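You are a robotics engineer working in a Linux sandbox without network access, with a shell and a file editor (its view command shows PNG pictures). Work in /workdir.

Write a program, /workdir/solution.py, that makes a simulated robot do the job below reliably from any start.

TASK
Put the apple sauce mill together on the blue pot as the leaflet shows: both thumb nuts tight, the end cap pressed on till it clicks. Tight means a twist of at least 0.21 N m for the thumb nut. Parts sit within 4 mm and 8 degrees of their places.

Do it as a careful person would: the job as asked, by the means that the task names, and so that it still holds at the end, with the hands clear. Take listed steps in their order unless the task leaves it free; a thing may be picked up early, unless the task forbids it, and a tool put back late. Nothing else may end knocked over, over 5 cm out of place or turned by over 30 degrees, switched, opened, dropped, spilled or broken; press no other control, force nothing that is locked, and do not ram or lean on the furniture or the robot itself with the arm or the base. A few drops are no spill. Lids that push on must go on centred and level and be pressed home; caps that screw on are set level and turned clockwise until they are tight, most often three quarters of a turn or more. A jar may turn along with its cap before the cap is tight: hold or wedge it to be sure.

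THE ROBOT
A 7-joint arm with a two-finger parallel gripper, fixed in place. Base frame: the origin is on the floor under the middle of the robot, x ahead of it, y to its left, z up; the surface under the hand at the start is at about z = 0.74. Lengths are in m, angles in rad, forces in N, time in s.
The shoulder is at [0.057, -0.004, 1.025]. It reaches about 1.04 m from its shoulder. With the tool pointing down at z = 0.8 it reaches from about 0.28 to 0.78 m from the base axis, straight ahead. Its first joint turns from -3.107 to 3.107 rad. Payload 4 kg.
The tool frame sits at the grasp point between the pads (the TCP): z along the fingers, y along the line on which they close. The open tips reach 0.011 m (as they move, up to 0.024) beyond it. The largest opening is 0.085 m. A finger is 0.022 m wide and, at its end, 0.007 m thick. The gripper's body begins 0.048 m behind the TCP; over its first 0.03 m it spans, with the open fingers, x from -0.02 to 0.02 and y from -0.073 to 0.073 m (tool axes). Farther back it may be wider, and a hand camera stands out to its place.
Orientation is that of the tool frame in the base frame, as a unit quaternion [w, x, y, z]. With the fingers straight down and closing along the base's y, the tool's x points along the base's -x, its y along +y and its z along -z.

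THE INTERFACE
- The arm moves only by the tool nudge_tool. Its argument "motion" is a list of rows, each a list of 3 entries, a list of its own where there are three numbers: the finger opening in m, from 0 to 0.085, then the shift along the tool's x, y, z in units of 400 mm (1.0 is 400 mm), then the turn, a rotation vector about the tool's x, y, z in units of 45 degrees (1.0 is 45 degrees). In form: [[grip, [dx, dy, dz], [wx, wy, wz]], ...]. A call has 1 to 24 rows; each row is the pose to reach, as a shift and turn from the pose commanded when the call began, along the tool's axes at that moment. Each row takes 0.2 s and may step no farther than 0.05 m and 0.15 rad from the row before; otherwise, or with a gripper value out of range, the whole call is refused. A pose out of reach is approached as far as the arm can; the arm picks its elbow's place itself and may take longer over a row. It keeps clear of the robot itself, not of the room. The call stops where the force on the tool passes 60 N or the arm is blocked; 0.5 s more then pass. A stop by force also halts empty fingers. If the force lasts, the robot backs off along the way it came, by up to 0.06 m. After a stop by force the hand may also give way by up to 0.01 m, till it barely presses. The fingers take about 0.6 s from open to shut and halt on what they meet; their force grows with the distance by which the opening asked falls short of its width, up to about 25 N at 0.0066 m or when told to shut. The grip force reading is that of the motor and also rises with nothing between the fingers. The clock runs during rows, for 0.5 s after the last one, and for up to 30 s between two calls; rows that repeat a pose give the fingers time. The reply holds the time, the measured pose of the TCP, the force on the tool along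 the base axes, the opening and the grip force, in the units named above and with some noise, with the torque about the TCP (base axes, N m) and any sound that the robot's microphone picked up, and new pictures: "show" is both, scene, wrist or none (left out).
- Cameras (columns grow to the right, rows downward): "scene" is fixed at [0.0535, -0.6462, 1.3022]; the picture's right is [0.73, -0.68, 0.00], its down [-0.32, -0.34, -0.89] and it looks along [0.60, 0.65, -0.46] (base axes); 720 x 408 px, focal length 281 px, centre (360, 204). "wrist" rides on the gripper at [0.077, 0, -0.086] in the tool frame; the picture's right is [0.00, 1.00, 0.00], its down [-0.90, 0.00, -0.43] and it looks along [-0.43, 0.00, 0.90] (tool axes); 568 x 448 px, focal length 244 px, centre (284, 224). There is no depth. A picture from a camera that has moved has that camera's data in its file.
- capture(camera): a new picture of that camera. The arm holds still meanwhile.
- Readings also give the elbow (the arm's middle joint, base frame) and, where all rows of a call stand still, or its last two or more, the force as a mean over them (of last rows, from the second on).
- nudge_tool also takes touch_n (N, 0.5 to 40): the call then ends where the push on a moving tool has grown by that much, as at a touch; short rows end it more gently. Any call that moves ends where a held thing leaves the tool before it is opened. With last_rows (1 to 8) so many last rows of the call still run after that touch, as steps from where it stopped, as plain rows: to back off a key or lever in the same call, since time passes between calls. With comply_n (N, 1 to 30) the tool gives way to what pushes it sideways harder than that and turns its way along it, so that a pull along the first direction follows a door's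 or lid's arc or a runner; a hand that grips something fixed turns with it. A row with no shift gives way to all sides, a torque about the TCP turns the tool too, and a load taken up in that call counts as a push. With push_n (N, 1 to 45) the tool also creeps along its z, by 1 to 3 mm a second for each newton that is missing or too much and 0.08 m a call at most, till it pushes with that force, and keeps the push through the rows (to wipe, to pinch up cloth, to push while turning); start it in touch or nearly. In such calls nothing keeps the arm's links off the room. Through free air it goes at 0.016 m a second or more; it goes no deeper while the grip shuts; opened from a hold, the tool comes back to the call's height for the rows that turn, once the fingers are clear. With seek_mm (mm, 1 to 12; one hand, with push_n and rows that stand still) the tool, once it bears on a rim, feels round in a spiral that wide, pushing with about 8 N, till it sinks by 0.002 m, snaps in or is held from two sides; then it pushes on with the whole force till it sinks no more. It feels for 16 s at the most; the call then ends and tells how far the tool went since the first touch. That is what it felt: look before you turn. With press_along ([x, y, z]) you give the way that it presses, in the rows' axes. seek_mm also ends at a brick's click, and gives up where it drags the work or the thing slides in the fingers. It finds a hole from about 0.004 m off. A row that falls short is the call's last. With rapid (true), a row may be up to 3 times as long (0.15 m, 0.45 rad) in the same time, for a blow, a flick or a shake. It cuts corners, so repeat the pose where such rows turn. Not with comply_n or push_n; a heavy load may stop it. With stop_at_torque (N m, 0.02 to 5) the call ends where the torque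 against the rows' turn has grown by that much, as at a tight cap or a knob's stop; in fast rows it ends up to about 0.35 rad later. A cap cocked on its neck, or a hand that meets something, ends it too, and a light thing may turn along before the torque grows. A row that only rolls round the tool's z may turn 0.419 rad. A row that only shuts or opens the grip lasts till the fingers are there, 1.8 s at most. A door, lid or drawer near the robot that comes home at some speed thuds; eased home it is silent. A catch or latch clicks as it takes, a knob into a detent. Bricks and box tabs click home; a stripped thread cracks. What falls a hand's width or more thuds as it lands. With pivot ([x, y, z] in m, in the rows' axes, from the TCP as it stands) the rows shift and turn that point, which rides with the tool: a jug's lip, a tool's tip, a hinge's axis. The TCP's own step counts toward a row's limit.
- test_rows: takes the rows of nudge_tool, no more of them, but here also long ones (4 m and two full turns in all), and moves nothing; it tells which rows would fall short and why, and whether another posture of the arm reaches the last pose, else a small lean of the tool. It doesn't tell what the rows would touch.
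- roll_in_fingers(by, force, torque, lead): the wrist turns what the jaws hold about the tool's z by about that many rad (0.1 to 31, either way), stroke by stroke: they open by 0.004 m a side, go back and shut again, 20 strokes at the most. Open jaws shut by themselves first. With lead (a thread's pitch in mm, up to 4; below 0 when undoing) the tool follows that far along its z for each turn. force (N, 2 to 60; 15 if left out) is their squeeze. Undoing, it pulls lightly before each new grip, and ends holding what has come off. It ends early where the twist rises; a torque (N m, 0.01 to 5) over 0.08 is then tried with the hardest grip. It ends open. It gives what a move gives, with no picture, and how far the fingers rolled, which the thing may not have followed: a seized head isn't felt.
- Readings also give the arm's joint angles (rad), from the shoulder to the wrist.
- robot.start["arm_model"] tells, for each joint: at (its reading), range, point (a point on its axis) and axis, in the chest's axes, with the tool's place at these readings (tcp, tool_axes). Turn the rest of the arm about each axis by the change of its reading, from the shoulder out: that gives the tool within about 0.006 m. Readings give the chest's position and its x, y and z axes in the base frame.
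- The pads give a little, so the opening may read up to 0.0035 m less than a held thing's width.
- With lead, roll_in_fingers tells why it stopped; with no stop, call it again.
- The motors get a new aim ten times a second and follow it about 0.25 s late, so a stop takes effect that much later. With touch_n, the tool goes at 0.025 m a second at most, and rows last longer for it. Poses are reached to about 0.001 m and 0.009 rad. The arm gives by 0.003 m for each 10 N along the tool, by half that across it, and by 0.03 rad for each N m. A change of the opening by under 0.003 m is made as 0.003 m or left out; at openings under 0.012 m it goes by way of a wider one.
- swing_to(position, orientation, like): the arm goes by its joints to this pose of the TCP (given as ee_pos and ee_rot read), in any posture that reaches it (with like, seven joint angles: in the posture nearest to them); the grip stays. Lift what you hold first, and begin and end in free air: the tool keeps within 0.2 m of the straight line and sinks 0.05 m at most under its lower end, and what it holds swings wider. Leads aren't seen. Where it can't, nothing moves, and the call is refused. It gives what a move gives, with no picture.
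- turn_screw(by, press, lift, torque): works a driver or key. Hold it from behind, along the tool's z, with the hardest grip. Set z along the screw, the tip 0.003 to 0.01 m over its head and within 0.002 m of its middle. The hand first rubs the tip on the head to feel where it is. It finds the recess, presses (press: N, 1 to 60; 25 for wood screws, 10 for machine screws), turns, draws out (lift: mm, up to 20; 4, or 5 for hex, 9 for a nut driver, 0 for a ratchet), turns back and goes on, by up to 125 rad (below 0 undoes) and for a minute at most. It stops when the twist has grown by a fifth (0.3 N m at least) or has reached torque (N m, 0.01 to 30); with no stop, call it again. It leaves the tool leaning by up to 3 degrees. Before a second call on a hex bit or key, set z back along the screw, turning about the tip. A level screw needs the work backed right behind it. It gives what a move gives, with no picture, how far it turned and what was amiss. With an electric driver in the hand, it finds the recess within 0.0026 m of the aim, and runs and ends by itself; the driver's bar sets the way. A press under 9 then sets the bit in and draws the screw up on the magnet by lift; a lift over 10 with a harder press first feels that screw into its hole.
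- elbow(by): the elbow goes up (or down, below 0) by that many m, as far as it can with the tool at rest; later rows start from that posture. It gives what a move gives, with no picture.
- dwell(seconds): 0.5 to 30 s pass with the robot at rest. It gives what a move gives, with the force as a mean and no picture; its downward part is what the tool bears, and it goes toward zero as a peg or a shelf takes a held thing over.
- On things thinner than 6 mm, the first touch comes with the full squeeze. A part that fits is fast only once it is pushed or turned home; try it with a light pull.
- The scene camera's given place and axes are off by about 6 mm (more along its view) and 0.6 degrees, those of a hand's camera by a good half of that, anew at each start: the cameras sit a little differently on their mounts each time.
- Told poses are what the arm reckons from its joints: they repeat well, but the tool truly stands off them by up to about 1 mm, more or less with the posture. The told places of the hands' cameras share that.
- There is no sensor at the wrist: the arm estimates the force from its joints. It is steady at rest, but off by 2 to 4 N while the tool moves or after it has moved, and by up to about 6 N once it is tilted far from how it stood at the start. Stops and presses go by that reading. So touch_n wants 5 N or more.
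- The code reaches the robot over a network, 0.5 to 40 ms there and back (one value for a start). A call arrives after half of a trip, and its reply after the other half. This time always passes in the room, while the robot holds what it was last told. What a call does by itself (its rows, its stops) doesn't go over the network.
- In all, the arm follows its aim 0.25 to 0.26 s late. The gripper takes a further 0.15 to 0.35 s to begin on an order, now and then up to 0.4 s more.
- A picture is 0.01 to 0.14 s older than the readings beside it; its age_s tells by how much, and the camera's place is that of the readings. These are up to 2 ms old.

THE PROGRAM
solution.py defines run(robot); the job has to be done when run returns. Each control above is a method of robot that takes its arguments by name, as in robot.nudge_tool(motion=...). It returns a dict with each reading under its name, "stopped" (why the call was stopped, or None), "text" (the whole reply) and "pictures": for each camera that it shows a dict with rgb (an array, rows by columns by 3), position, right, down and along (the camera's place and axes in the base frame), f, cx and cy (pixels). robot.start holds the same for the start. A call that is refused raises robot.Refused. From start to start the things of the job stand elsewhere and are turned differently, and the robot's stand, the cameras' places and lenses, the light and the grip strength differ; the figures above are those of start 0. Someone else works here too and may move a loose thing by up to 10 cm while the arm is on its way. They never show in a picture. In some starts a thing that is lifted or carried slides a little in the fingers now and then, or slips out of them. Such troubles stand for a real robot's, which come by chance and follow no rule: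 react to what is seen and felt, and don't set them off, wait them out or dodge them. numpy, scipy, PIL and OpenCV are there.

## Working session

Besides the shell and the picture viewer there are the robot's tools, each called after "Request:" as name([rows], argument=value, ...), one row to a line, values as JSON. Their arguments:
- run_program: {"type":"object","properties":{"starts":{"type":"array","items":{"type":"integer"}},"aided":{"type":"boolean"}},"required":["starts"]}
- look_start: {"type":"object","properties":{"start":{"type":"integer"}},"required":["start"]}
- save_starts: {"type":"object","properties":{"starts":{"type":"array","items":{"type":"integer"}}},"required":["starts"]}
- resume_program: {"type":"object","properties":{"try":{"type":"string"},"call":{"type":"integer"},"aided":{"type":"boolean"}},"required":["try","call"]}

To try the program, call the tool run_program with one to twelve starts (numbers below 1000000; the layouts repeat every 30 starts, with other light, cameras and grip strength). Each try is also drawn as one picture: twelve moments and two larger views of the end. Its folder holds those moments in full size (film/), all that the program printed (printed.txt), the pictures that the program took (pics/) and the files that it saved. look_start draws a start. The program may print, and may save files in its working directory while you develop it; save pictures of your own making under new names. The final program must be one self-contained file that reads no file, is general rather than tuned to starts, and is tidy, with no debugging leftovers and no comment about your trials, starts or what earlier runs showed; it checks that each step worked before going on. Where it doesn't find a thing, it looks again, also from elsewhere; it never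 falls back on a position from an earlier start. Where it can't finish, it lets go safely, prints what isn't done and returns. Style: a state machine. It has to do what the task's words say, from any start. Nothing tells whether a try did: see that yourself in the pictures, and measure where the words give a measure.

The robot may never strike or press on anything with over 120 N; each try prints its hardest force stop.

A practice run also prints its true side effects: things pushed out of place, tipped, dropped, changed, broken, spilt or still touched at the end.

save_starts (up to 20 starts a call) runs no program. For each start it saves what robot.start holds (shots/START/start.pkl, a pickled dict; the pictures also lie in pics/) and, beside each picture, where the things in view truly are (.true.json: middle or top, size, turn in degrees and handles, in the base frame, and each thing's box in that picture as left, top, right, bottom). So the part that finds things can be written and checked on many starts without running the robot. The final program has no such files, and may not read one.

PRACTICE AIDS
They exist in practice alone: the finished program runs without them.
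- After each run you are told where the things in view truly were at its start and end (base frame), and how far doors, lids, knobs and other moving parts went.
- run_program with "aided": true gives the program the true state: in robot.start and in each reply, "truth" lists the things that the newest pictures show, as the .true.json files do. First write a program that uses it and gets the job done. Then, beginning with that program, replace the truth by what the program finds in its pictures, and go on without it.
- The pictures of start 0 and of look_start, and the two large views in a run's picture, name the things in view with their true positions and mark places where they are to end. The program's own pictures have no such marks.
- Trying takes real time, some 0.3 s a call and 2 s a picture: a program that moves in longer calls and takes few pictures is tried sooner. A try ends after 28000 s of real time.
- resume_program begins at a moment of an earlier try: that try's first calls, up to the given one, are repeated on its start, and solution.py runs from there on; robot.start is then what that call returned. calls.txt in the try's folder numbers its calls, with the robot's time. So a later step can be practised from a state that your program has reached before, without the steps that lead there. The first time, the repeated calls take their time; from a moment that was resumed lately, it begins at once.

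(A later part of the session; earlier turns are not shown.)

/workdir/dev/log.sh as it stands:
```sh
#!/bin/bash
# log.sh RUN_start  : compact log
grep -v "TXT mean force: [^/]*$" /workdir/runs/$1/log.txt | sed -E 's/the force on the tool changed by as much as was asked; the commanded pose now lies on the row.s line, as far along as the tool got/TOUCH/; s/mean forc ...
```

```bash
cd /workdir; dev/log.sh 032_start62 200 | grep "seated\|lowered\|MOVE" | cut -c1-110 | awk '{ if ($3=="lowered") printf "%s %s %s; ",$4,$5,$6; else print "\n"$0 }' | grep -v '^$' | cut -c1-260; for d in runs/02[5-8]_start* runs/032_start[67][2-9]* runs/032_start7[01]; do n=$(basename $d); dev/log.sh $n 200 | awk -v n=$n '/MOVE/{h=($0~/fit bar /)} /seated (hopper|disc|rotor|sleeve)/{s=$0; sub(/.*rel /,"",s); sub(/ share.*/,"",s); o=o" "s} h&&/lowered/{s=$0; sub(/\].*stop.*/,"",s); l=l" "$6} END{print n,o,l}'; done | cut -c1-150
```

```text
[144 #61] MOVE drag pot pitch 0 cost 1.2 lean 0>0 from [690.6 98.7 740. ] to [657.4 76.3 740. ]
[198 #85] MOVE fit hopper pitch 0 cost 0.7 lean 0>0 from [651.7 424.1 740. ] to [659. 77.1 799. ]
[0.1 -0.4 -0.5]; 
[236 #106] seated hopper v 32 [1.1 0.5 -0. ] rel [-0.5 -1.1] share 0.51
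[236 #106] MOVE park rotor pitch 24 cost 1.5 lean 33>0 from [641.3 -108.5 741. ] to [524.5 280. 740. ]
[1.8 1.1 -1.1]; 
[266 #125] MOVE fit disc pitch 0 cost 0.3 lean 0>0 from [579.9 -105.2 740. ] to [658.6 77.1 802. ]
[0.9 0.2 0.3]; 
[295 #146] seated disc v 43 [0.2 -0.4 -0. ] rel [-0.4 0.2] share 0.65
[295 #146] MOVE fit rotor pitch 0 cost 0.1 lean 0>0 from [523.9 280.7 739.3] to [659. 76.5 807. ]
[359 #180] MOVE fit rotor pitch 0 cost 1.1 lean 33>0 from [467.7 234.6 741.3] to [658.9 76.8 807. ]
[-0.4 -0. 0.3]; 
[425 #225] seated rotor v 59 [-0.3 0.5 1. ] rel [0.2 -0.1] share 0.47
[425 #225] MOVE fit sleeve pitch 0 cost 0.0 lean 0>0 from [513.9 452.7 740. ] to [659.3 82.4 834. ]
[0.4 0.8 0.2]; 
[461 #246] seated sleeve v 65 [-0.1 0.9 0. ] rel [0.8 -0.7] share 0.41
[461 #246] MOVE fit bar pitch -8 cost 1.0 lean 0>0 from [384.3 109.3 740. ] to [658.8 82.3 865. ]
[0.7 -0. 14.2]; [0.6 -0.6 14.4]; [0.6 -0.5 14.; [0.4 0. 21.3]; [1. 0.2 14.; [-1. 0.3 21.1]; [-0.1 0.7 21.2]; [0.4 -0.7 14.2]; [1.5 0.7 20.5]; [-0.4 -1.4 14.2]; [1.6 -1. 14.1]; [-1.1 1.3 21.3]; [0.7 -0.4 -1.8]; 
[592 #337] MOVE fit bar pitch -8 cost 1.0 lean 0>0 from [384.7 109.5 740. ] to [658.9 82.4 865. ]
[0.4 -0.8 14.3]; [-0.1 -0.6 14.7]; [0.7 -0.3 13.9]; [0.8 -0.2 15.9]; [1.4 -0.4 14.6]; [-0.8 -0.3 21.5]; [0.3 1.5 22.2]; [0.7 -0.8 14.5]; [1.3 0.9 20.5]; [-1.2 -1.6 21.2]; [1.4 -1.8 14.5]; [-1.2 1.8 21.6]; [0.1 0.3 -1.2]; 
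[728 #428] MOVE fit bar pitch -32 cost 1.3 lean 0>0 from [385.1 109.7 740. ] to [659.2 82.4 865. ]
[0.4 -0.4 -1.2]; 
[765 #449] seated bar v 119 [-0. -0.2 -0.2] rel [-0.1 0.1] share 0.63
[765 #449] MOVE fit first nut pitch -8 cost 0.3 lean 0>0 from [450.5 161.1 740. ] to [579.2 147.5 881. ]
[0.7 -0.6 -0.5]; 
[794 #469] seated nut v 125 [1. -0.3 -0. ] rel [103. -0.4] share 0.60
[1002 #480] MOVE fit second nut pitch 8 cost 0.3 lean 0>0 from [456. 460.8 740. ] to [739.9 16. 881. ]
[0.3 0.7 7.2]; [-0.3 0.2 6.9]; [0.1 0. 6.9]; [0.4 0.3 7.; [2.3 -2. 0.8]; 
[1045 #516] seated nut v 136 [1.5 -1.9 0. ] rel [-106.4 0.6] share 0.56
[1262 #527] MOVE fit crank pitch -8 cost 0.7 lean 0>0 from [639.3 -229.3 740. ] to [658. 82.7 879. ]
[0.3 -0.2 1.5]; 
[1293 #548] seated crank v 143 [0.9 -1.6 0.6] rel [-1.7 0.8] share 0.37
[1293 #548] MOVE fit cap pitch 0 cost 0.5 lean 0>0 from [457.4 -159.2 740. ] to [658.8 82.7 892. ]
[0.1 0.6 2.3]; 
[1320 #568] seated cap v 149 [-2.1 -0.5 0. ] rel [1.2 1.9] share 0.50
[1361 #586] seated bar v 152 [0.5 0.1 0.5] rel [-0.4 -0.2] share 0.60
[1361 #586] seated nut v 152 [0.1 -1.1 -0. ] rel [102.2 0.4] share 0.62
[1361 #586] seated nut v 152 [-1.4 0.6 0. ] rel [-104.9 0.9] share 0.56
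[1361 #586] seated crank v 152 [1.2 -0.1 -1.2] rel [-2.7 0.1] share 0.42
[1361 #586] seated cap v 152 [2.6 -0.5 -0. ] rel [-1.1 0.6] share 0.61
025_start19   -1.5]
025_start20   -1.
025_start22  
025_start24   21.2] 21.2] 21. 20.7] 21.2] 21.3] 21. 21.5] 21.4] 14.2] 21. 21.3] -0.8] 21.1] 20.8] 21.2] 21.5] 20.8] 21. 21.1] 14.1] 36.3] -1.3] -0.8] 
025_start25   11.1] -0.6]
025_start26   -0.7]
025_start27   -0.3]
025_start28   14.9] -0.3]
025_start29   15.3] 20.1] -0.5]
025_start4   -0.6]
026_start11  [-0.2 -0.1] [0.5 0.4] [0.7 0.4] [0.4 0.7]  -1.1]
026_start2  [-0.3 -0.2] [-0.2 0.3] [-0.6 0.3] [0.5 0.6]  -0.7]
026_start22  [0.2 0.6] [0.3 -0. ] [0.4 -0.1] [0.7 -0.7]  -0.8]
026_start24  [0.4 -0. ] [0.1 0.2] [0. -0.2] [0.6 -0.7]  -0.8]
026_start3  [0.1 0.5] [0.4 0.3] [0.3 0.9] [0.1 0.3]  -0.6]
026_start38  [-0.7 -1.2] [-0.5 -0.8] [-0.3 -0.2] [-0.4 -0.4]  -0.6]
026_start4  [0.6 0.7] [0.4 0.3] 
026_start40  [-0.3 0.2] [-0.1 0.3] [-0.3 0.9] [-0.1 1.1]  2.9]
026_start43  [0.5 -0.2] [-0.1 -0.2] [0. -0.2] [0.2 -0.9]  -0.9]
026_start5  [-0.5 0.8] [0.4 0.9] [0.2 0.6] [0.6 1. ]  -1.6]
027_start13  [-1.6 0.7] [-0.3 0.8] [-0.4 0.7] [-0.6 0.9]  -1.1]
027_start15  [-0.5 0.9] [-0.1 0.2] [0.1 -0.6] [0.5 -0.4]  -0.9]
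027_start22  [0.7 0.4] [0.9 0.3] [1.9 1. ] [2.4 0.7]  -0.7]
027_start23  [-0.8 0.4] [-0.2 0.1] [-0.4 0. ] 
027_start24  [0.3 0.3] [0.2 0.5] [0.3 0.6] [0.5 -0. ]  1.2]
027_start28  [0.2 0.8] 
027_start3  
027_start38  [-0.4 -0.5] [-0.2 -0.8] [0.1 -1.2] [0.4 -0.5]  -0.4]
027_start43  [0.1 0.4] [0.2 0.5] [-0.2 0.1] [-0.4 0.3]  -0.6]
027_start6  [-0.3 -0.4] [-0.2 -0.1] [-0.1 1.2]  -1.3]
028_start60  [-0.9 -0.5] [0.1 -0.2] [0.6 -0.1] [1.2 0.2]  0.1]
028_start61  [0.8 0.7] [0.1 0.1] [0.1 0.1] [-0.4 0.2]  -1.
028_start62  
028_start63  [0.4 -0.4] [-0.5 -0.1] [-0.5 -0.5] [-0.2 -0.9]  -0.5]
028_start64  [0.3 0.7] [0.4 -0. ] [0.4 0.7] [0. 0.8]  -1.1]
028_start65  [-1.3 1. ] [-0.6 -0.2] [-0.1 -0.6] [0.1 -0.1]  -1.1]
028_start66  [-1.1 0.4] [0.3 0.9] [0.5 0.3] [0.4 -0.3]  -1.
028_start67  [-0.3 -1. ] [-0.1 -0.4] [-0.2 -0.7] [-0.8 -1.6]  13.3] -1.1]
028_start68  [0.1 -0.4] [-0.4 -0.4] [-0.6 0.2] [-1.2 0.1]  -1.1]
028_start69  [0.4 -0.4] [-0.3 -0.5] [-0.3 -0.6] [-0.5 -0.9]  -1.1]
032_start62  [-0.5 -1.1] [-0.4 0.2] [0.2 -0.1] [0.8 -0.7]  14.2] 14.4] 14. 21.3] 14. 21.1] 21.2] 14.2] 20.5] 14.2] 14.1] 21.3] -1.8] 14.3] 14.7] 13.9]
032_start64  [0.2 0.4] [0. 0.3] [-0.1 0.6] [0.2 0.9]  -0.9]
032_start65  [0.1 0.7] [-0.4 0.4] [0.5 -0.5] [0.5 -0.8]  -2.
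032_start72  [0.8 -0.4] [-0.3 0.1] [-0.6 -0.3] [-0.6 -0.7]  -0.7]
032_start73  [-0.9 1. ] [-0.5 0.3] [-0.3 0.8] [0.1 1.3]  -1.6]
032_start74  [-0.2 0.9] [0. 0.7] [-0.3 0.9] [-1. 1.]  -0.6]
032_start75  [-0.3 -0.7] [-0.7 0.1] [-1.1 -0.3] [-1.7 -0.2]  -1.3]
032_start70  [0.6 0.6] [0.3 0.1] [0.5 0.8] [0.7 0.6]  0.3]
032_start71  [0.6 0.5] [0.3 -0.5] [0.3 -0.4] [0.2 -0.4]  -0.4]
```

```bash
cd /workdir; wc -l src/*.py; cat src/40_hand.py
```

```text
  200 src/10_geometry.py
  186 src/20_models.py
  157 src/30_vision.py
  300 src/35_finder.py
  133 src/40_hand.py
  498 src/50_planner.py
  579 src/60_job.py
 2053 total


# ---------------------------------------------------------------- the arm

SHOULDER = np.array([0.06, 0.0, 1.0247])
UPPER, FORE, WRIST = 0.4208, 0.3143, 0.3095
LOWEST = np.array([-3.0, -2.1, -3.0, 0.33, -2.95, -1.98, -2.95])
HIGHEST = np.array([3.0, 2.1, 3.0, 2.48, 2.95, 1.98, 2.95])
FLIP = np.diag([-1.0, -1.0, 1.0, 1.0])
DOWN = np.diag([1.0, -1.0, -1.0, 1.0])


def tool_at(at, heading, tilt=0.0):
    """The tool pointing down with the camera toward heading; tilt swings the fingers that way too."""
    return pose(at) @ rot_z(heading) @ rot_y(-tilt) @ DOWN


def bearing(at):
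    return float(np.arctan2(at[1] - SHOULDER[1], at[0] - SHOULDER[0]))


def radius(at):
    return float(np.hypot(at[0] - SHOULDER[0], at[1] - SHOULDER[1]))


def joints_for(T, like=None):
    """Joint angles for a pose with the elbow straight up: those nearest to like, else the least strained, or None."""
    w = T[:3, 3] - WRIST * T[:3, 2] - SHOULDER
    bend = (w @ w - UPPER ** 2 - FORE ** 2) / (2 * UPPER * FORE)
    q1, q4 = np.arctan2(w[1], w[0]), np.arccos(np.clip(bend, -1, 1))
    q2 = np.arctan2(np.hypot(w[0], w[1]), w[2]) - np.arctan2(FORE * np.sin(q4), UPPER + FORE * np.cos(q4))
    M = (rot_z(q1) @ rot_y(q2 + q4)).T @ T @ FLIP
    options = [np.array([q1, q2, 0, q4, -np.arctan2(s * M[1, 2], s * M[0, 2]), s * np.arccos(np.clip(M[2, 2], -1, 1)),
                         -np.arctan2(s * M[2, 1], -s * M[2, 0])]) for s in (1, -1)]
    if like is not None:
        return min((like + wrap(q - like) for q in options), key=lambda q: np.abs(q - like).sum())
    return min((q for q in options if np.all(q >= LOWEST) and np.all(q <= HIGHEST)), key=strain, default=None)


def within_reach(T):
    q = joints_for(T, np.zeros(7))
    return LOWEST[3] <= q[3] <= HIGHEST[3] and abs(q[5]) <= HIGHEST[5]


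def strain(q):
    return 0.2 * q[4] ** 2 + 0.1 * q[6] ** 2


def tool_for(q):
    return (pose(SHOULDER) @ rot_z(q[0]) @ rot_y(q[1]) @ shift(z=UPPER) @ rot_z(-q[2]) @ rot_y(q[3]) @ shift(z=FORE)
            @ rot_z(-q[4]) @ rot_y(q[5]) @ shift(z=WRIST) @ rot_z(-q[6]) @ FLIP)


def between(A, B, step, turn):
    """Poses along the straight way from A to B, B included."""
    w = turn_between(A, B)
    n = pieces(max(distance(A, B) / step, np.linalg.norm(w) / turn))
    return [moved(A, (B - A)[:3, 3] * t, A[:3, :3] @ w * t) for t in np.arange(1, n + 1) / n]


class Hand:
    """The robot's controls in terms of poses in the base frame."""

    def __init__(self, robot):
        self.robot = robot
        self.mount = np.eye(4)
        self.bias = np.zeros(3)
        self.grip = 0.085
        self.snaps = 0
        self.take(robot.start)

    def take(self, reply):
        w, x, y, z = reply["ee_rot"]
        self.reading = pose(reply["ee_pos"], Rotation.from_quat([x, y, z, w]).as_rotvec())
        self.force = np.array(reply["ft_force"], float)
        self.width = reply["grip_width"]
        self.joints = np.array(reply["joint angles"], float)
        self.stopped, self.text = reply.get("stopped"), reply.get("text", "")
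        self.snaps += any(line.startswith("heard") and ("snap" in line or "click" in line) for line in self.text.split("\n"))

    @property
    def tool(self):
        return moved(self.reading, self.bias)

    def look(self):
        """A picture of the hand's camera, whose told place also refines the tool's."""
        view = View(self.robot.capture(camera="wrist")["pictures"]["wrist"], self.width, self.mount)
        self.bias = view.tool[:3, 3] - self.reading[:3, 3]
        return view

    def rows(self, poses, **options):
        """One call through the poses; False where it was stopped."""
        here = self.tool
        motion = [[float(self.grip), (apply(inv(here), T[:3, 3]) / 0.4).tolist(),
                   (turn_between(here, T) / (np.pi / 4)).tolist()] for T in poses]
        self.take(self.robot.nudge_tool(motion=motion, **options))
        return not self.stopped

    def line(self, goal, step=0.04, turn=0.13, rest=1, **options):
        """Goes straight to a pose; False where it was stopped."""
        while True:
            way = between(self.tool, goal, step, turn)
            if len(way) <= 20:
                return self.rows(way + [goal] * rest, **options)
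            if not self.rows(way[:18], **options):
                return False

    def set_grip(self, opening, rest=2):
        self.grip = opening
        self.rows([self.tool] * rest)

    def roll(self, by, torque):
        """Turns what lies between the fingers clockwise; gives how far, and whether the twist rose to torque."""
        reply = self.robot.roll_in_fingers(by=by, force=15, torque=torque, lead=PITCH / MM)
        self.take(reply)
        self.grip = min(self.width, 0.085)
        return reply["fingers rolled"], "rose to the torque" in self.text

    def swing(self, goal, joints):
        """Goes to a pose by the straight way between the joint angles: in stages where it bulges, else row by row."""
        start = self.joints
        way = np.array([tool_for(q)[:3, 3] for q in np.linspace(start, joints, 11)])
        bulge = np.linalg.norm(way - np.linspace(way[0], way[-1], 11), axis=1).max()
        if bulge > 0.12 or way[:, 2].min() < min(way[0, 2], way[-1, 2]) - 0.03:
            middle = (start + joints) / 2
            return self.swing(tool_for(middle), middle) and self.swing(goal, joints)
        x, y, z, w = Rotation.from_matrix(goal[:3, :3]).as_quat().tolist()
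        try:
            self.take(self.robot.swing_to(position=goal[:3, 3].tolist(), orientation=[w, x, y, z], like=joints.tolist()))
        except self.robot.Refused:
            stages = np.linspace(start, joints, 1 + pieces(np.abs(joints - start).max() / 0.25))
            return all(self.line(T, 0.03, 0.1, rest=0) for T in [*map(tool_for, stages[1:-1]), goal])
        return not self.stopped
```

```bash
cd /workdir; cat src/60_job.py
```

```text
# ---------------------------------------------------------------- the job

AREA = ((0.2, 1.0), (-0.7, 0.7))
SEARCH_ORDER = ("hopper", "bar", "sleeve", "cap", "first nut", "second nut", "crank", "rotor", "disc")
SURE, LIKELY, FAINT = 0.45, 0.33, 0.15
MEASURED, ADRIFT = 0.3, 0.21
TRIAL_OFFSETS = MM * np.array([(0, 0, 0), (0, 0, 0), (0, 0, 1.4), (0, 0, -1.4), (0.9, 0, 0), (-0.9, 0, 0), (0, 0.9, 0),
                               (0, -0.9, 0), (1.4, 1.4, 0), (-1.4, -1.4, 0), (1.4, -1.4, 0), (-1.4, 1.4, 0)])
LEDGES = (0.035, 0.065, 0.085, 0.105, 0.13)
MIRAGE = lathe([(0, -25), (35, -25), (35, 25), (0, 25)], 12, 10)
PROOF_TWIST, HARD_TWIST = 0.24, 0.36
NUT_HOME = TABLE + 0.135


def station(reach, side, z, turn, tilt):
    return tool_at((SHOULDER[0] + reach * np.cos(side), reach * np.sin(side), z), side + turn, tilt)


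def stations_over(at, z):
    reach, side = min(radius(at), 0.62), bearing(at)
    return [station(reach, side, z + up, turn, 0) for turn, up in ((1.9, 0), (0.65, 0.03), (-0.65, 0), (-1.9, 0.03))]


FIRST_STATIONS = [station(reach, side, 1.0, turn, tilt) for reach, side, turn, tilt in (
    (0.40, 0.42, 0, 0.05), (0.40, -0.55, 0, 0.05), (0.58, -0.5, 0, 0.35), (0.58, -0.1, 0, 0.35), (0.58, 0.3, 0, 0.35),
    (0.52, 0.32, 0.9, 0.55))]
MORE_STATIONS = [station(reach, side, 0.99, turn, tilt) for reach, side, turn, tilt in (
    (0.45, 0.6, 0.4, 0.3), (0.66, 0.55, 0, 0.4), (0.74, 0.3, 0, 0.45), (0.74, 0.0, 0, 0.45), (0.74, -0.3, 0, 0.45),
    (0.66, -0.65, 0, 0.4), (0.45, -0.7, -0.4, 0.3), (0.42, 0.0, 0, 0.2))]


class Trouble(Exception):
    """A step did not go as planned."""


class Job:
    """The state machine. Each state is a method that returns the next state, or None at the end."""

    def __init__(self, robot):
        self.robot = robot
        self.hand = Hand(robot)
        self.world = World(self.hand.tool)
        self.calibrated = False
        self.surveyed = False
        self.doubtful = []
        self.dropped = set()
        self.mirages = []
        self.move = None
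        self.origin = None
        self.taken = self.held = None
        self.hold_share = 0.0
        self.loose_nuts = []
        self.cap_loose = False
        self.snaps = 0
        self.tries = Counter()

    def run(self):
        state = self.survey
        while state:
            try:
                state = state()
            except (Trouble, self.robot.Refused) as trouble:
                print(f"{state.__name__}: {trouble}")
                state = self.recover if state != self.give_up else None

    def count(self, what, limit):
        """Counts one more try at something; False once there have been too many."""
        self.tries[what] += 1
        return self.tries[what] <= limit

    # ------------------------------------------------------------ moving

    def go(self, goal, **options):
        """Goes straight to a pose; a second call makes up for what a load that has gone leaves over."""
        for _ in range(2):
            if not self.hand.line(goal, **options):
                raise Trouble(self.hand.stopped)
            if distance(self.hand.tool, goal) < 0.005:
                return

    def cross(self, goal):
        """Goes over the top of whatever stands between, to a pose above goal."""
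        hand, holding = self.hand, self.held is not None
        balls = hand_balls(max(hand.width, hand.grip))
        if holding:
            balls = np.vstack([balls, load_balls(kind_of(self.move.name), self.held)])
        if holding and self.hold_share < MEASURED:
            balls = np.vstack([balls, sagging_balls(kind_of(self.move.name), self.held, -goal[2, :3])])
        room = self.world.room([self.move.name] if holding else [])
        ends = room.route(hand.tool, hand.joints, goal, balls)
        if ends is None:
            raise Trouble("no free way")
        if distance(hand.tool, ends[0]) > 0.002 or (not holding and abs(hand.width - hand.grip) > 0.003):
            self.go(ends[0], step=0.025, rest=0)
        postures, gap = room.swings(hand.joints, posture_over(goal, ends[1], hand.joints), balls)
        if gap < 0:
            raise Trouble("no room to swing")
        for T, joints in zip([*map(tool_for, postures[:-1]), ends[1]], postures):
            if not hand.swing(T, joints):
                raise Trouble(hand.stopped)

    def travel(self, goal):
        self.cross(goal)
        self.go(goal, step=0.02, rest=2)

    def tour(self, stations):
        """Pictures from those stations that can be reached safely."""
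        views, room = [], self.world.room()
        self.hand.grip = 0.085
        for T in stations:
            if joints_for(T) is not None and min(room.gaps([T], hand_balls(0.085))) > 0:
                self.travel(T)
                views.append(self.hand.look())
        return views

    # ------------------------------------------------------------ finding

    def survey(self):
        """Looks over the table and finds all that is not yet fitted."""
        world = self.world
        if not self.count(("survey", len(world.fitted)), 14):
            return self.give_up
        views = self.tour(FIRST_STATIONS)
        if not self.calibrated:
            views += self.calibrate(views)
        self.locate(views, SURE)
        if self.dropped & self.missing():
            self.look_into_mill(self.dropped & self.missing())
        if self.missing():
            views += self.tour(MORE_STATIONS)
            self.locate(views, LIKELY)
        if self.missing():
            self.mirages.clear()
        if not len(world.clutter):
            world.clutter = clutter_in(views, AREA)
        self.surveyed = True
        return self.choose

    def missing(self):
        return set(STEPS) - set(self.world.poses)

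    def look_into_mill(self, names):
        """Searches in and on the mill for parts that were dropped."""
        world = self.world
        pot = world.poses["pot"]
        views = self.tour(stations_over(pot[:3, 3], 0.97))
        for view in views:
            for name in set(world.fitted) & {"first nut", "second nut"}:
                view.hide(SHAPES["nut"], world.poses[name])
        self.hide_mirages(views)
        cover, room = apply(pot, world.mill().triangles), world.room()
        for name in names:
            kind = KINDS[kind_of(name)]
            found = [(T, sure) for T, sure in search_on(views, kind, pot[:3, 3], LEDGES, cover) if sure > LIKELY
                     and any(room.hidden(view.tool, apply(T, kind.spots)) < 0.7 for view in views)]
            found += [confirmed(views, kind, world.seat(name) @ rot_z(a), cover=cover) for a in (0, np.pi)]
            T, sure = max(found, key=certainty)
            if sure > LIKELY:
                world.poses[name] = T
                if name == world.pending()[0] and world.sits_right(name):
                    self.count_as_fitted(name)

    def hide_mirages(self, views):
        for view, at in product(views, self.mirages):
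            view.hide(MIRAGE, pose(at))

    def calibrate(self, views):
        """Finds the camera's true place on the hand from pictures of the pot and the bar; gives the new pictures."""
        more = []
        pot, sure = search(views, KINDS["pot"], AREA)
        if sure < FAINT or self.tries["recover"]:
            more = self.tour(MORE_STATIONS)
            pot, sure = search(views + more, KINDS["pot"], AREA)
        if sure < FAINT:
            raise Trouble("the pot is not to be seen")
        self.world.poses["pot"] = pot
        self.world.mark_out()
        more += self.tour(stations_over(pot[:3, 3], 0.94))
        bar, sure = search(views + more, KINDS["bar"], AREA)
        things = [(SHAPES["pot"], pot)] + [(SHAPES["bar"], bar)] * (sure > FAINT)
        self.hand.mount, share = calibrated(views + more, things)
        if share < SURE:
            self.hand.mount = np.eye(4)
            raise Trouble("the pictures do not agree")
        self.calibrated = True
        return more

    def locate(self, views, enough):
        """Confirms the known parts in these pictures, then searches for the others."""
        world = self.world
        for view in views:
            view.remount(self.hand.mount)
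        self.locate_mill(views)
        for searching in (False, True):
            if searching:
                self.hide_mirages(views)
            for name in SEARCH_ORDER:
                kind = KINDS[kind_of(name)]
                if name in world.fitted or searching == (name in world.poses):
                    continue
                if searching:
                    T, sure = self.seek(views, name)
                else:
                    T, sure = confirmed(views, kind, world.poses.pop(name), reaches=WIDE)
                if sure < (enough if searching else LIKELY):
                    continue
                world.poses[name] = T
                if searching and (self.move or name == "hopper" or sure < SURE or lean_of(T) > 1):
                    self.doubtful.append(name)
                for view in views if name != "disc" else ():
                    view.hide(kind.shape, T)
        if self.move is None:
            world.mark_out()

    def seek(self, views, name):
        """Searches the table for a part: standing, unless it is not found so, falls over easily or was dropped."""
        kind = KINDS[kind_of(name)]
        found = (None, 0.0) if name == "rotor" or name in self.dropped else search(views, kind, AREA)
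        return found if certainty(found) > SURE else search_any_way(views, kind, AREA, self.world.fence[0])

    def locate_mill(self, views):
        """Finds the mill in these pictures: where it was, or wherever its widest part shows."""
        world = self.world
        pot, shape, widest = world.poses["pot"], world.mill(), "hopper" if world.fitted else "pot"
        guesses = [pot]
        T, sure = search(views, KINDS[widest], AREA, [shift(z=world.poses[widest][2, 3])])
        if sure > FAINT:
            guesses.append(moved(pot, (T - pot)[:3, 3] * [1, 1, 0], wrap(yaw_of(T) - yaw_of(pot), np.pi) * UP))
        pot, share = max((standing(views, shape, guess) for guess in guesses), key=certainty)
        if share < LIKELY:
            raise Trouble("the mill is not to be seen")
        world.move_mill(pot)
        for view in views:
            view.hide(shape, pot)

    def examine(self):
        """Looks at a part from close by and from several sides, to tell how it lies."""
        world, name = self.world, self.doubtful.pop()
        if name not in world.poses:
            return self.choose
        kind, T = KINDS[kind_of(name)], world.poses[name]
        views = self.tour(self.stations_at(name))
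        if len(views) > 1:
            area = [(c - 0.4 * kind.size - 0.012, c + 0.4 * kind.size + 0.012) for c in apply(T, kind.spots[0])[:2]]
            world.poses[name], sure = search_any_way(views, kind, area, known=[confirmed(views, kind, T)])
            real = sure > LIKELY
        else:
            real = T[0, 3] < world.fence[0]
        if not real:
            self.dismiss(name, T)
        return self.choose

    def dismiss(self, name, T):
        """Forgets where a part was thought to be, and leaves that place out of the next searches."""
        del self.world.poses[name]
        self.mirages.append(apply(T, KINDS[kind_of(name)].middle))
        self.surveyed = False

    def follow_mill(self, view, **options):
        """Measures the mill in a picture from close by; gives the change of its pose."""
        world = self.world
        pot, share = standing([view], world.mill(), world.poses["pot"], **options)
        if share < 0.25:
            raise Trouble("the mill is not where it was")
        change = pot @ inv(world.poses["pot"])
        world.move_mill(pot)
        return change

    # ------------------------------------------------------------ deciding

    def choose(self):
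        world = self.world
        if self.doubtful:
            return self.examine
        if not self.surveyed:
            return self.survey
        if not world.out_of_reach() and (self.loose_nuts or self.cap_loose):
            return self.run_down if self.loose_nuts else self.press
        if not world.pending() and not self.cap_loose:
            return self.finish
        if self.missing() & set(world.pending()[:1]):
            return self.survey
        move = world.next_move()
        if move is None:
            print("no move is open")
            if not world.out_of_reach():
                self.dismiss(world.pending()[0], world.poses[world.pending()[0]])
            return self.survey
        self.move = move
        return self.approach if self.count(("take", move.name), 16) else self.give_up

    # ------------------------------------------------------------ taking

    def approach(self):
        """Goes in to the part, looking at it twice on the way."""
        hand, world, name, hold = self.hand, self.world, self.move.name, self.move.hold
        A = planned = world.poses[name] @ hold.tool
        hand.grip = hold.opening
        self.travel(drawn_back(A, way_in(A)))
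        views = []
        for back in (0.045, 0.0):
            views.append(hand.look())
            if name == "pot":
                self.follow_mill(views[-1])
            else:
                self.follow_part(name, views)
            A = world.poses[name] @ hold.tool
            if distance(A, planned) > 0.008:
                return self.choose
            if back:
                self.go(drawn_back(A, back), step=0.02, rest=2)
        world.tried.append(A)
        self.go(A, step=0.005, rest=2, touch_n=10)
        return self.grasp

    def follow_part(self, name, views):
        """Measures a loose part in the pictures taken on the way in, unless other things hide it."""
        world, kind = self.world, KINDS[kind_of(name)]
        T = world.poses[name]
        if world.room([name]).hidden(self.hand.tool, apply(T, kind.spots)) > 0.5:
            return
        cover = apply(world.poses["pot"], world.mill().triangles)
        world.poses[name], sure = confirmed(views if freedom(kind, T).all() else views[-1:], kind, T, reaches=WIDE, cover=cover)
        if sure < LIKELY * 0.8:
            self.dismiss(name, T)
            raise Trouble(f"the {name} is not where it was")

    def grasp(self):
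        hand, name, hold = self.hand, self.move.name, self.move.hold
        hand.set_grip(0.0)
        if not self.gripping():
            raise Trouble(f"the fingers missed the {name}")
        self.origin = self.world.poses[name]
        if self.move.purpose == "drag":
            return self.drag
        self.taken = self.held = inv(hold.tool)
        self.go(moved(hand.tool, 0.04 * way_out(self.origin, hand.tool)), step=0.012, rest=2)
        self.measure_hold(hand.look())
        if self.hold_share > ADRIFT or self.tries["take", name] % 4 == 0:
            return self.carry
        print(f"the {name} has shifted in the fingers")
        self.move = self.move._replace(goal=self.origin, purpose="park")
        return self.set_down

    def gripping(self):
        width = self.move.hold.width
        return max(width - 0.004, 0.001) < self.hand.width < width + 0.004

    def measure_hold(self, view):
        """Finds how the part sits in the fingers now; False if the picture does not tell."""
        name = self.move.name
        if not self.gripping():
            raise Trouble(f"the {name} has left the fingers")
        held, self.hold_share = held_pose(view, KINDS[kind_of(name)], self.taken)
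        if self.hold_share < MEASURED:
            return False
        self.held = held
        if distance(held, self.taken) > 0.004 or np.linalg.norm(turn_between(held, self.taken)) > 0.1:
            self.taken = held
        return True

    def drag(self):
        """Pulls the mill over the table and measures where it has come to stand."""
        hand, world = self.hand, self.world
        start = hand.tool
        hand.line(moved(start, (self.move.goal - self.origin)[:3, 3]), step=0.006, rest=2)
        world.move_mill(moved(self.origin, (hand.tool - start)[:3, 3] * [1, 1, 0]))
        self.let_go()
        self.locate_mill(self.tour(stations_over(world.poses["pot"][:3, 3], 0.97 if world.fitted else 0.94)))
        return self.choose

    def let_go(self):
        self.held = None
        self.hand.set_grip(self.move.hold.opening)
        self.go(drawn_back(self.hand.tool, 0.055), step=0.015, rest=2)

    # ------------------------------------------------------------ placing

    def entry(self):
        return MM * SEATS[kind_of(self.move.name)][1] if self.move.purpose == "fit" else 0.012

    def tool_goal(self, above, aside=(0, 0, 0)):
        """The tool's pose with the part above its goal; aside shifts the part in x and y, and its ends round."""
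        turn = aside[2] / KINDS[kind_of(self.move.name)].size
        return moved(self.move.goal, (*aside[:2], above), turn * UP) @ inv(self.held)

    def carry(self):
        self.cross(self.tool_goal(self.entry() + 0.012))
        self.go(self.hand.tool, rest=1)
        return self.seat if self.move.purpose == "fit" else self.set_down

    def set_down(self):
        """Lowers the part onto the table till it touches, lets go and checks how it stands."""
        hand, world, name = self.hand, self.world, self.move.name
        if self.measure_hold(hand.look()):
            self.go(self.tool_goal(0.02), step=0.02)
        hand.line(self.tool_goal(-0.007), step=0.003, rest=2, touch_n=6)
        T = moved(self.move.goal, (hand.tool @ self.held - self.move.goal)[:3, 3] * [1, 1, 0])
        world.poses[name] = T
        world.parked.add(name)
        self.let_go()
        world.poses[name], sure = confirmed([hand.look()], KINDS[kind_of(name)], T, reaches=WIDE)
        if sure < SURE or lean_of(T) > 1:
            self.doubtful.append(name)
        return self.choose

    def line_up(self):
        """Measures the held part and the mill in one picture, and moves the goal with the mill."""
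        hand, name = self.hand, self.move.name
        view = hand.look()
        if not self.measure_hold(view):
            raise Trouble(f"the {name} does not sit in the fingers as it should")
        cover = apply(hand.tool @ self.held, SHAPES[kind_of(name)].triangles)
        self.move = self.move._replace(goal=self.follow_mill(view, cover=cover) @ self.move.goal)

    def seat(self):
        """Lowers the part into its seat till it touches; where it stays high, tries again a little aside."""
        hand, entry = self.hand, self.entry()
        self.snaps = hand.snaps
        self.line_up()
        for aside in TRIAL_OFFSETS:
            self.go(self.tool_goal(entry + 0.006, aside), step=0.012, rest=2)
            self.line_up()
            self.go(self.tool_goal(entry + 0.002, aside), rest=1)
            touched = not hand.line(self.tool_goal(-0.007, aside), step=0.004, rest=2, touch_n=6)
            if not self.gripping():
                raise Trouble(f"the {self.move.name} has left the fingers")
            if touched and (hand.tool @ self.held - self.move.goal)[2, 3] < min(0.5 * entry + 0.0005, 0.0045):
                return self.release
        self.go(self.tool_goal(entry + 0.012), step=0.008)
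        raise Trouble(f"the {self.move.name} does not go in")

    def release(self):
        """Lets go of the seated part and checks that it has stayed there, from more sides if need be."""
        world, name = self.world, self.move.name
        world.poses[name] = self.move.goal
        self.let_go()
        T = self.in_seat([self.hand.look()], name)
        if T is None:
            T = self.in_seat(self.tour(self.stations_at(name)), name)
        if T is None:
            del world.poses[name]
            self.dropped.add(name)
            raise Trouble(f"the {name} is not in its seat")
        world.poses[name] = T
        self.count_as_fitted(name)
        return self.choose

    def count_as_fitted(self, name):
        self.world.fitted.append(name)
        print(f"the {name} is in place")
        if kind_of(name) == "nut":
            self.loose_nuts.append(name)
        self.cap_loose = name == "cap"

    def stations_at(self, name):
        kind = KINDS[kind_of(name)]
        return self.world.room([name]).stations_round(apply(self.world.poses[name], kind.middle), kind.size)

    def in_seat(self, views, name):
        """The pose of a part on the mill as the pictures show it; None if it is not seen where it belongs."""
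        if not views:
            return None
        world, seat = self.world, self.world.poses[name]
        T, share = seated(views, world.mill(name), world.poses["pot"], KINDS[kind_of(name)], seat)
        return T if share > 0.3 and distance(T, seat) < 0.004 else None

    # ------------------------------------------------------------ making fast

    def upright_over(self, name, height, opening):
        """Brings the upright hand over a fitted part; gives the tool's pose with the TCP height above its foot."""
        world = self.world
        at = world.poses[name][:3, 3] + height * UP
        room = world.room([name])
        options = [tool_at(at, bearing(at) + a) for a in (0, 0.4, -0.4, 0.8, -0.8, 1.2, -1.2)]
        A = min(options, key=lambda T: effort(T) + room.crowding([T], hand_balls(opening)))
        self.hand.grip = opening
        self.travel(lifted(A, 0.03))
        return self.follow_mill(self.hand.look()) @ A

    def run_down(self):
        """Turns a nut down its stud till it resists at the bar."""
        hand, world, name = self.hand, self.world, self.loose_nuts[0]
        if not self.count(("run down", name), 4):
            return self.give_up
        self.go(self.upright_over(name, NUT_GRIP, 0.04), step=0.005, rest=2, touch_n=10)
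        for _ in range(5):
            rolled, resisted = hand.roll(31, PROOF_TWIST)
            to_go = max(world.poses[name][2, 3] - PITCH * rolled / (2 * np.pi) - NUT_HOME, 0)
            world.poses[name] = lifted(world.poses[name], NUT_HOME + to_go - world.poses[name][2, 3])
            if resisted and to_go < 0.0025:
                return self.tighten
            if hand.stopped and not resisted:
                break
        raise Trouble(f"the {name} does not run down its stud")

    def tighten(self):
        """Twists the nut hard, then proves with a fresh grip that more than the twist asked for turns it no farther."""
        hand, name = self.hand, self.loose_nuts[0]
        for _ in range(5):
            hand.roll(2.5, HARD_TWIST)
            rolled, resisted = hand.roll(1, PROOF_TWIST)
            if resisted and rolled < 0.2:
                print(f"the {name} is tight")
                self.loose_nuts.pop(0)
                hand.set_grip(0.04)
                self.go(lifted(hand.tool, 0.04), step=0.015, rest=2)
                return self.choose
        raise Trouble(f"the {name} has not come tight")

    def press(self):
        """Presses the cap with the shut finger tips till it clicks: first by force, then deeper by position."""
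        hand = self.hand
        if not self.count("press", 3):
            return self.give_up
        A = self.upright_over("cap", 0.016 + tip_of(0), 0.0)
        self.go(lifted(A, 0.008), step=0.01)
        if not hand.line(lifted(A, -0.006), step=0.003, rest=0, touch_n=6):
            touch = hand.tool
            if hand.snaps == self.snaps:
                hand.rows([touch] * 15, push_n=45)
            if hand.snaps == self.snaps:
                self.go(lifted(touch, 0.004))
                hand.line(lifted(touch, -0.018), step=0.001, rest=3)
        self.go(lifted(A, 0.04), step=0.015, rest=2)
        if hand.snaps == self.snaps:
            raise Trouble("the cap has not clicked")
        self.cap_loose = False
        return self.choose

    # ------------------------------------------------------------ ending

    def recover(self):
        """Gets the hand free and empty after trouble, and looks again."""
        if not self.count("recover", 40):
            return self.give_up
        self.surveyed = False
        if self.held is not None:
            name = self.move.name
            if self.gripping() and self.count(("put back", name, self.tries["take", name]), 2):
                self.move = self.move._replace(goal=self.origin, purpose="park")
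                return self.carry
            self.world.poses.pop(name, None)
            self.world.parked.discard(name)
            self.dropped.add(name)
        self.withdraw()
        return self.survey

    def withdraw(self):
        """Lowers what is held till it touches; opens the fingers and draws them back, if they are down among things."""
        hand = self.hand
        if self.held is not None and self.gripping():
            hand.line(lifted(hand.tool, TABLE - hand.tool[2, 3]), step=0.005, touch_n=8)
        self.held = None
        if hand.tool[2, 3] < TABLE + 0.24:
            hand.set_grip(max(hand.grip, min(hand.width + 0.016, 0.085)))
            hand.line(drawn_back(hand.tool, 0.07), step=0.01)

    def finish(self):
        """Takes the hand clear and looks the mill over."""
        views = self.tour(self.stations_at("bar"))
        self.travel(FIRST_STATIONS[3])
        unseen = [name for name in STEPS[4:] if self.in_seat(views, name) is None]
        if unseen:
            print("not seen in place at the end: " + ", ".join(unseen))
        else:
            print("the mill is together, both nuts are tight and the cap has clicked")

    def give_up(self):
        """Tells what is not done and takes the empty hand clear."""
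        undone = [f"fit the {name}" for name in self.world.pending()] + [f"tighten the {name}" for name in self.loose_nuts]
        print("not done: " + (", ".join(undone + ["press the cap on"] * self.cap_loose) or "a last look at the mill"))
        self.withdraw()


def run(robot):
    Job(robot).run()
```

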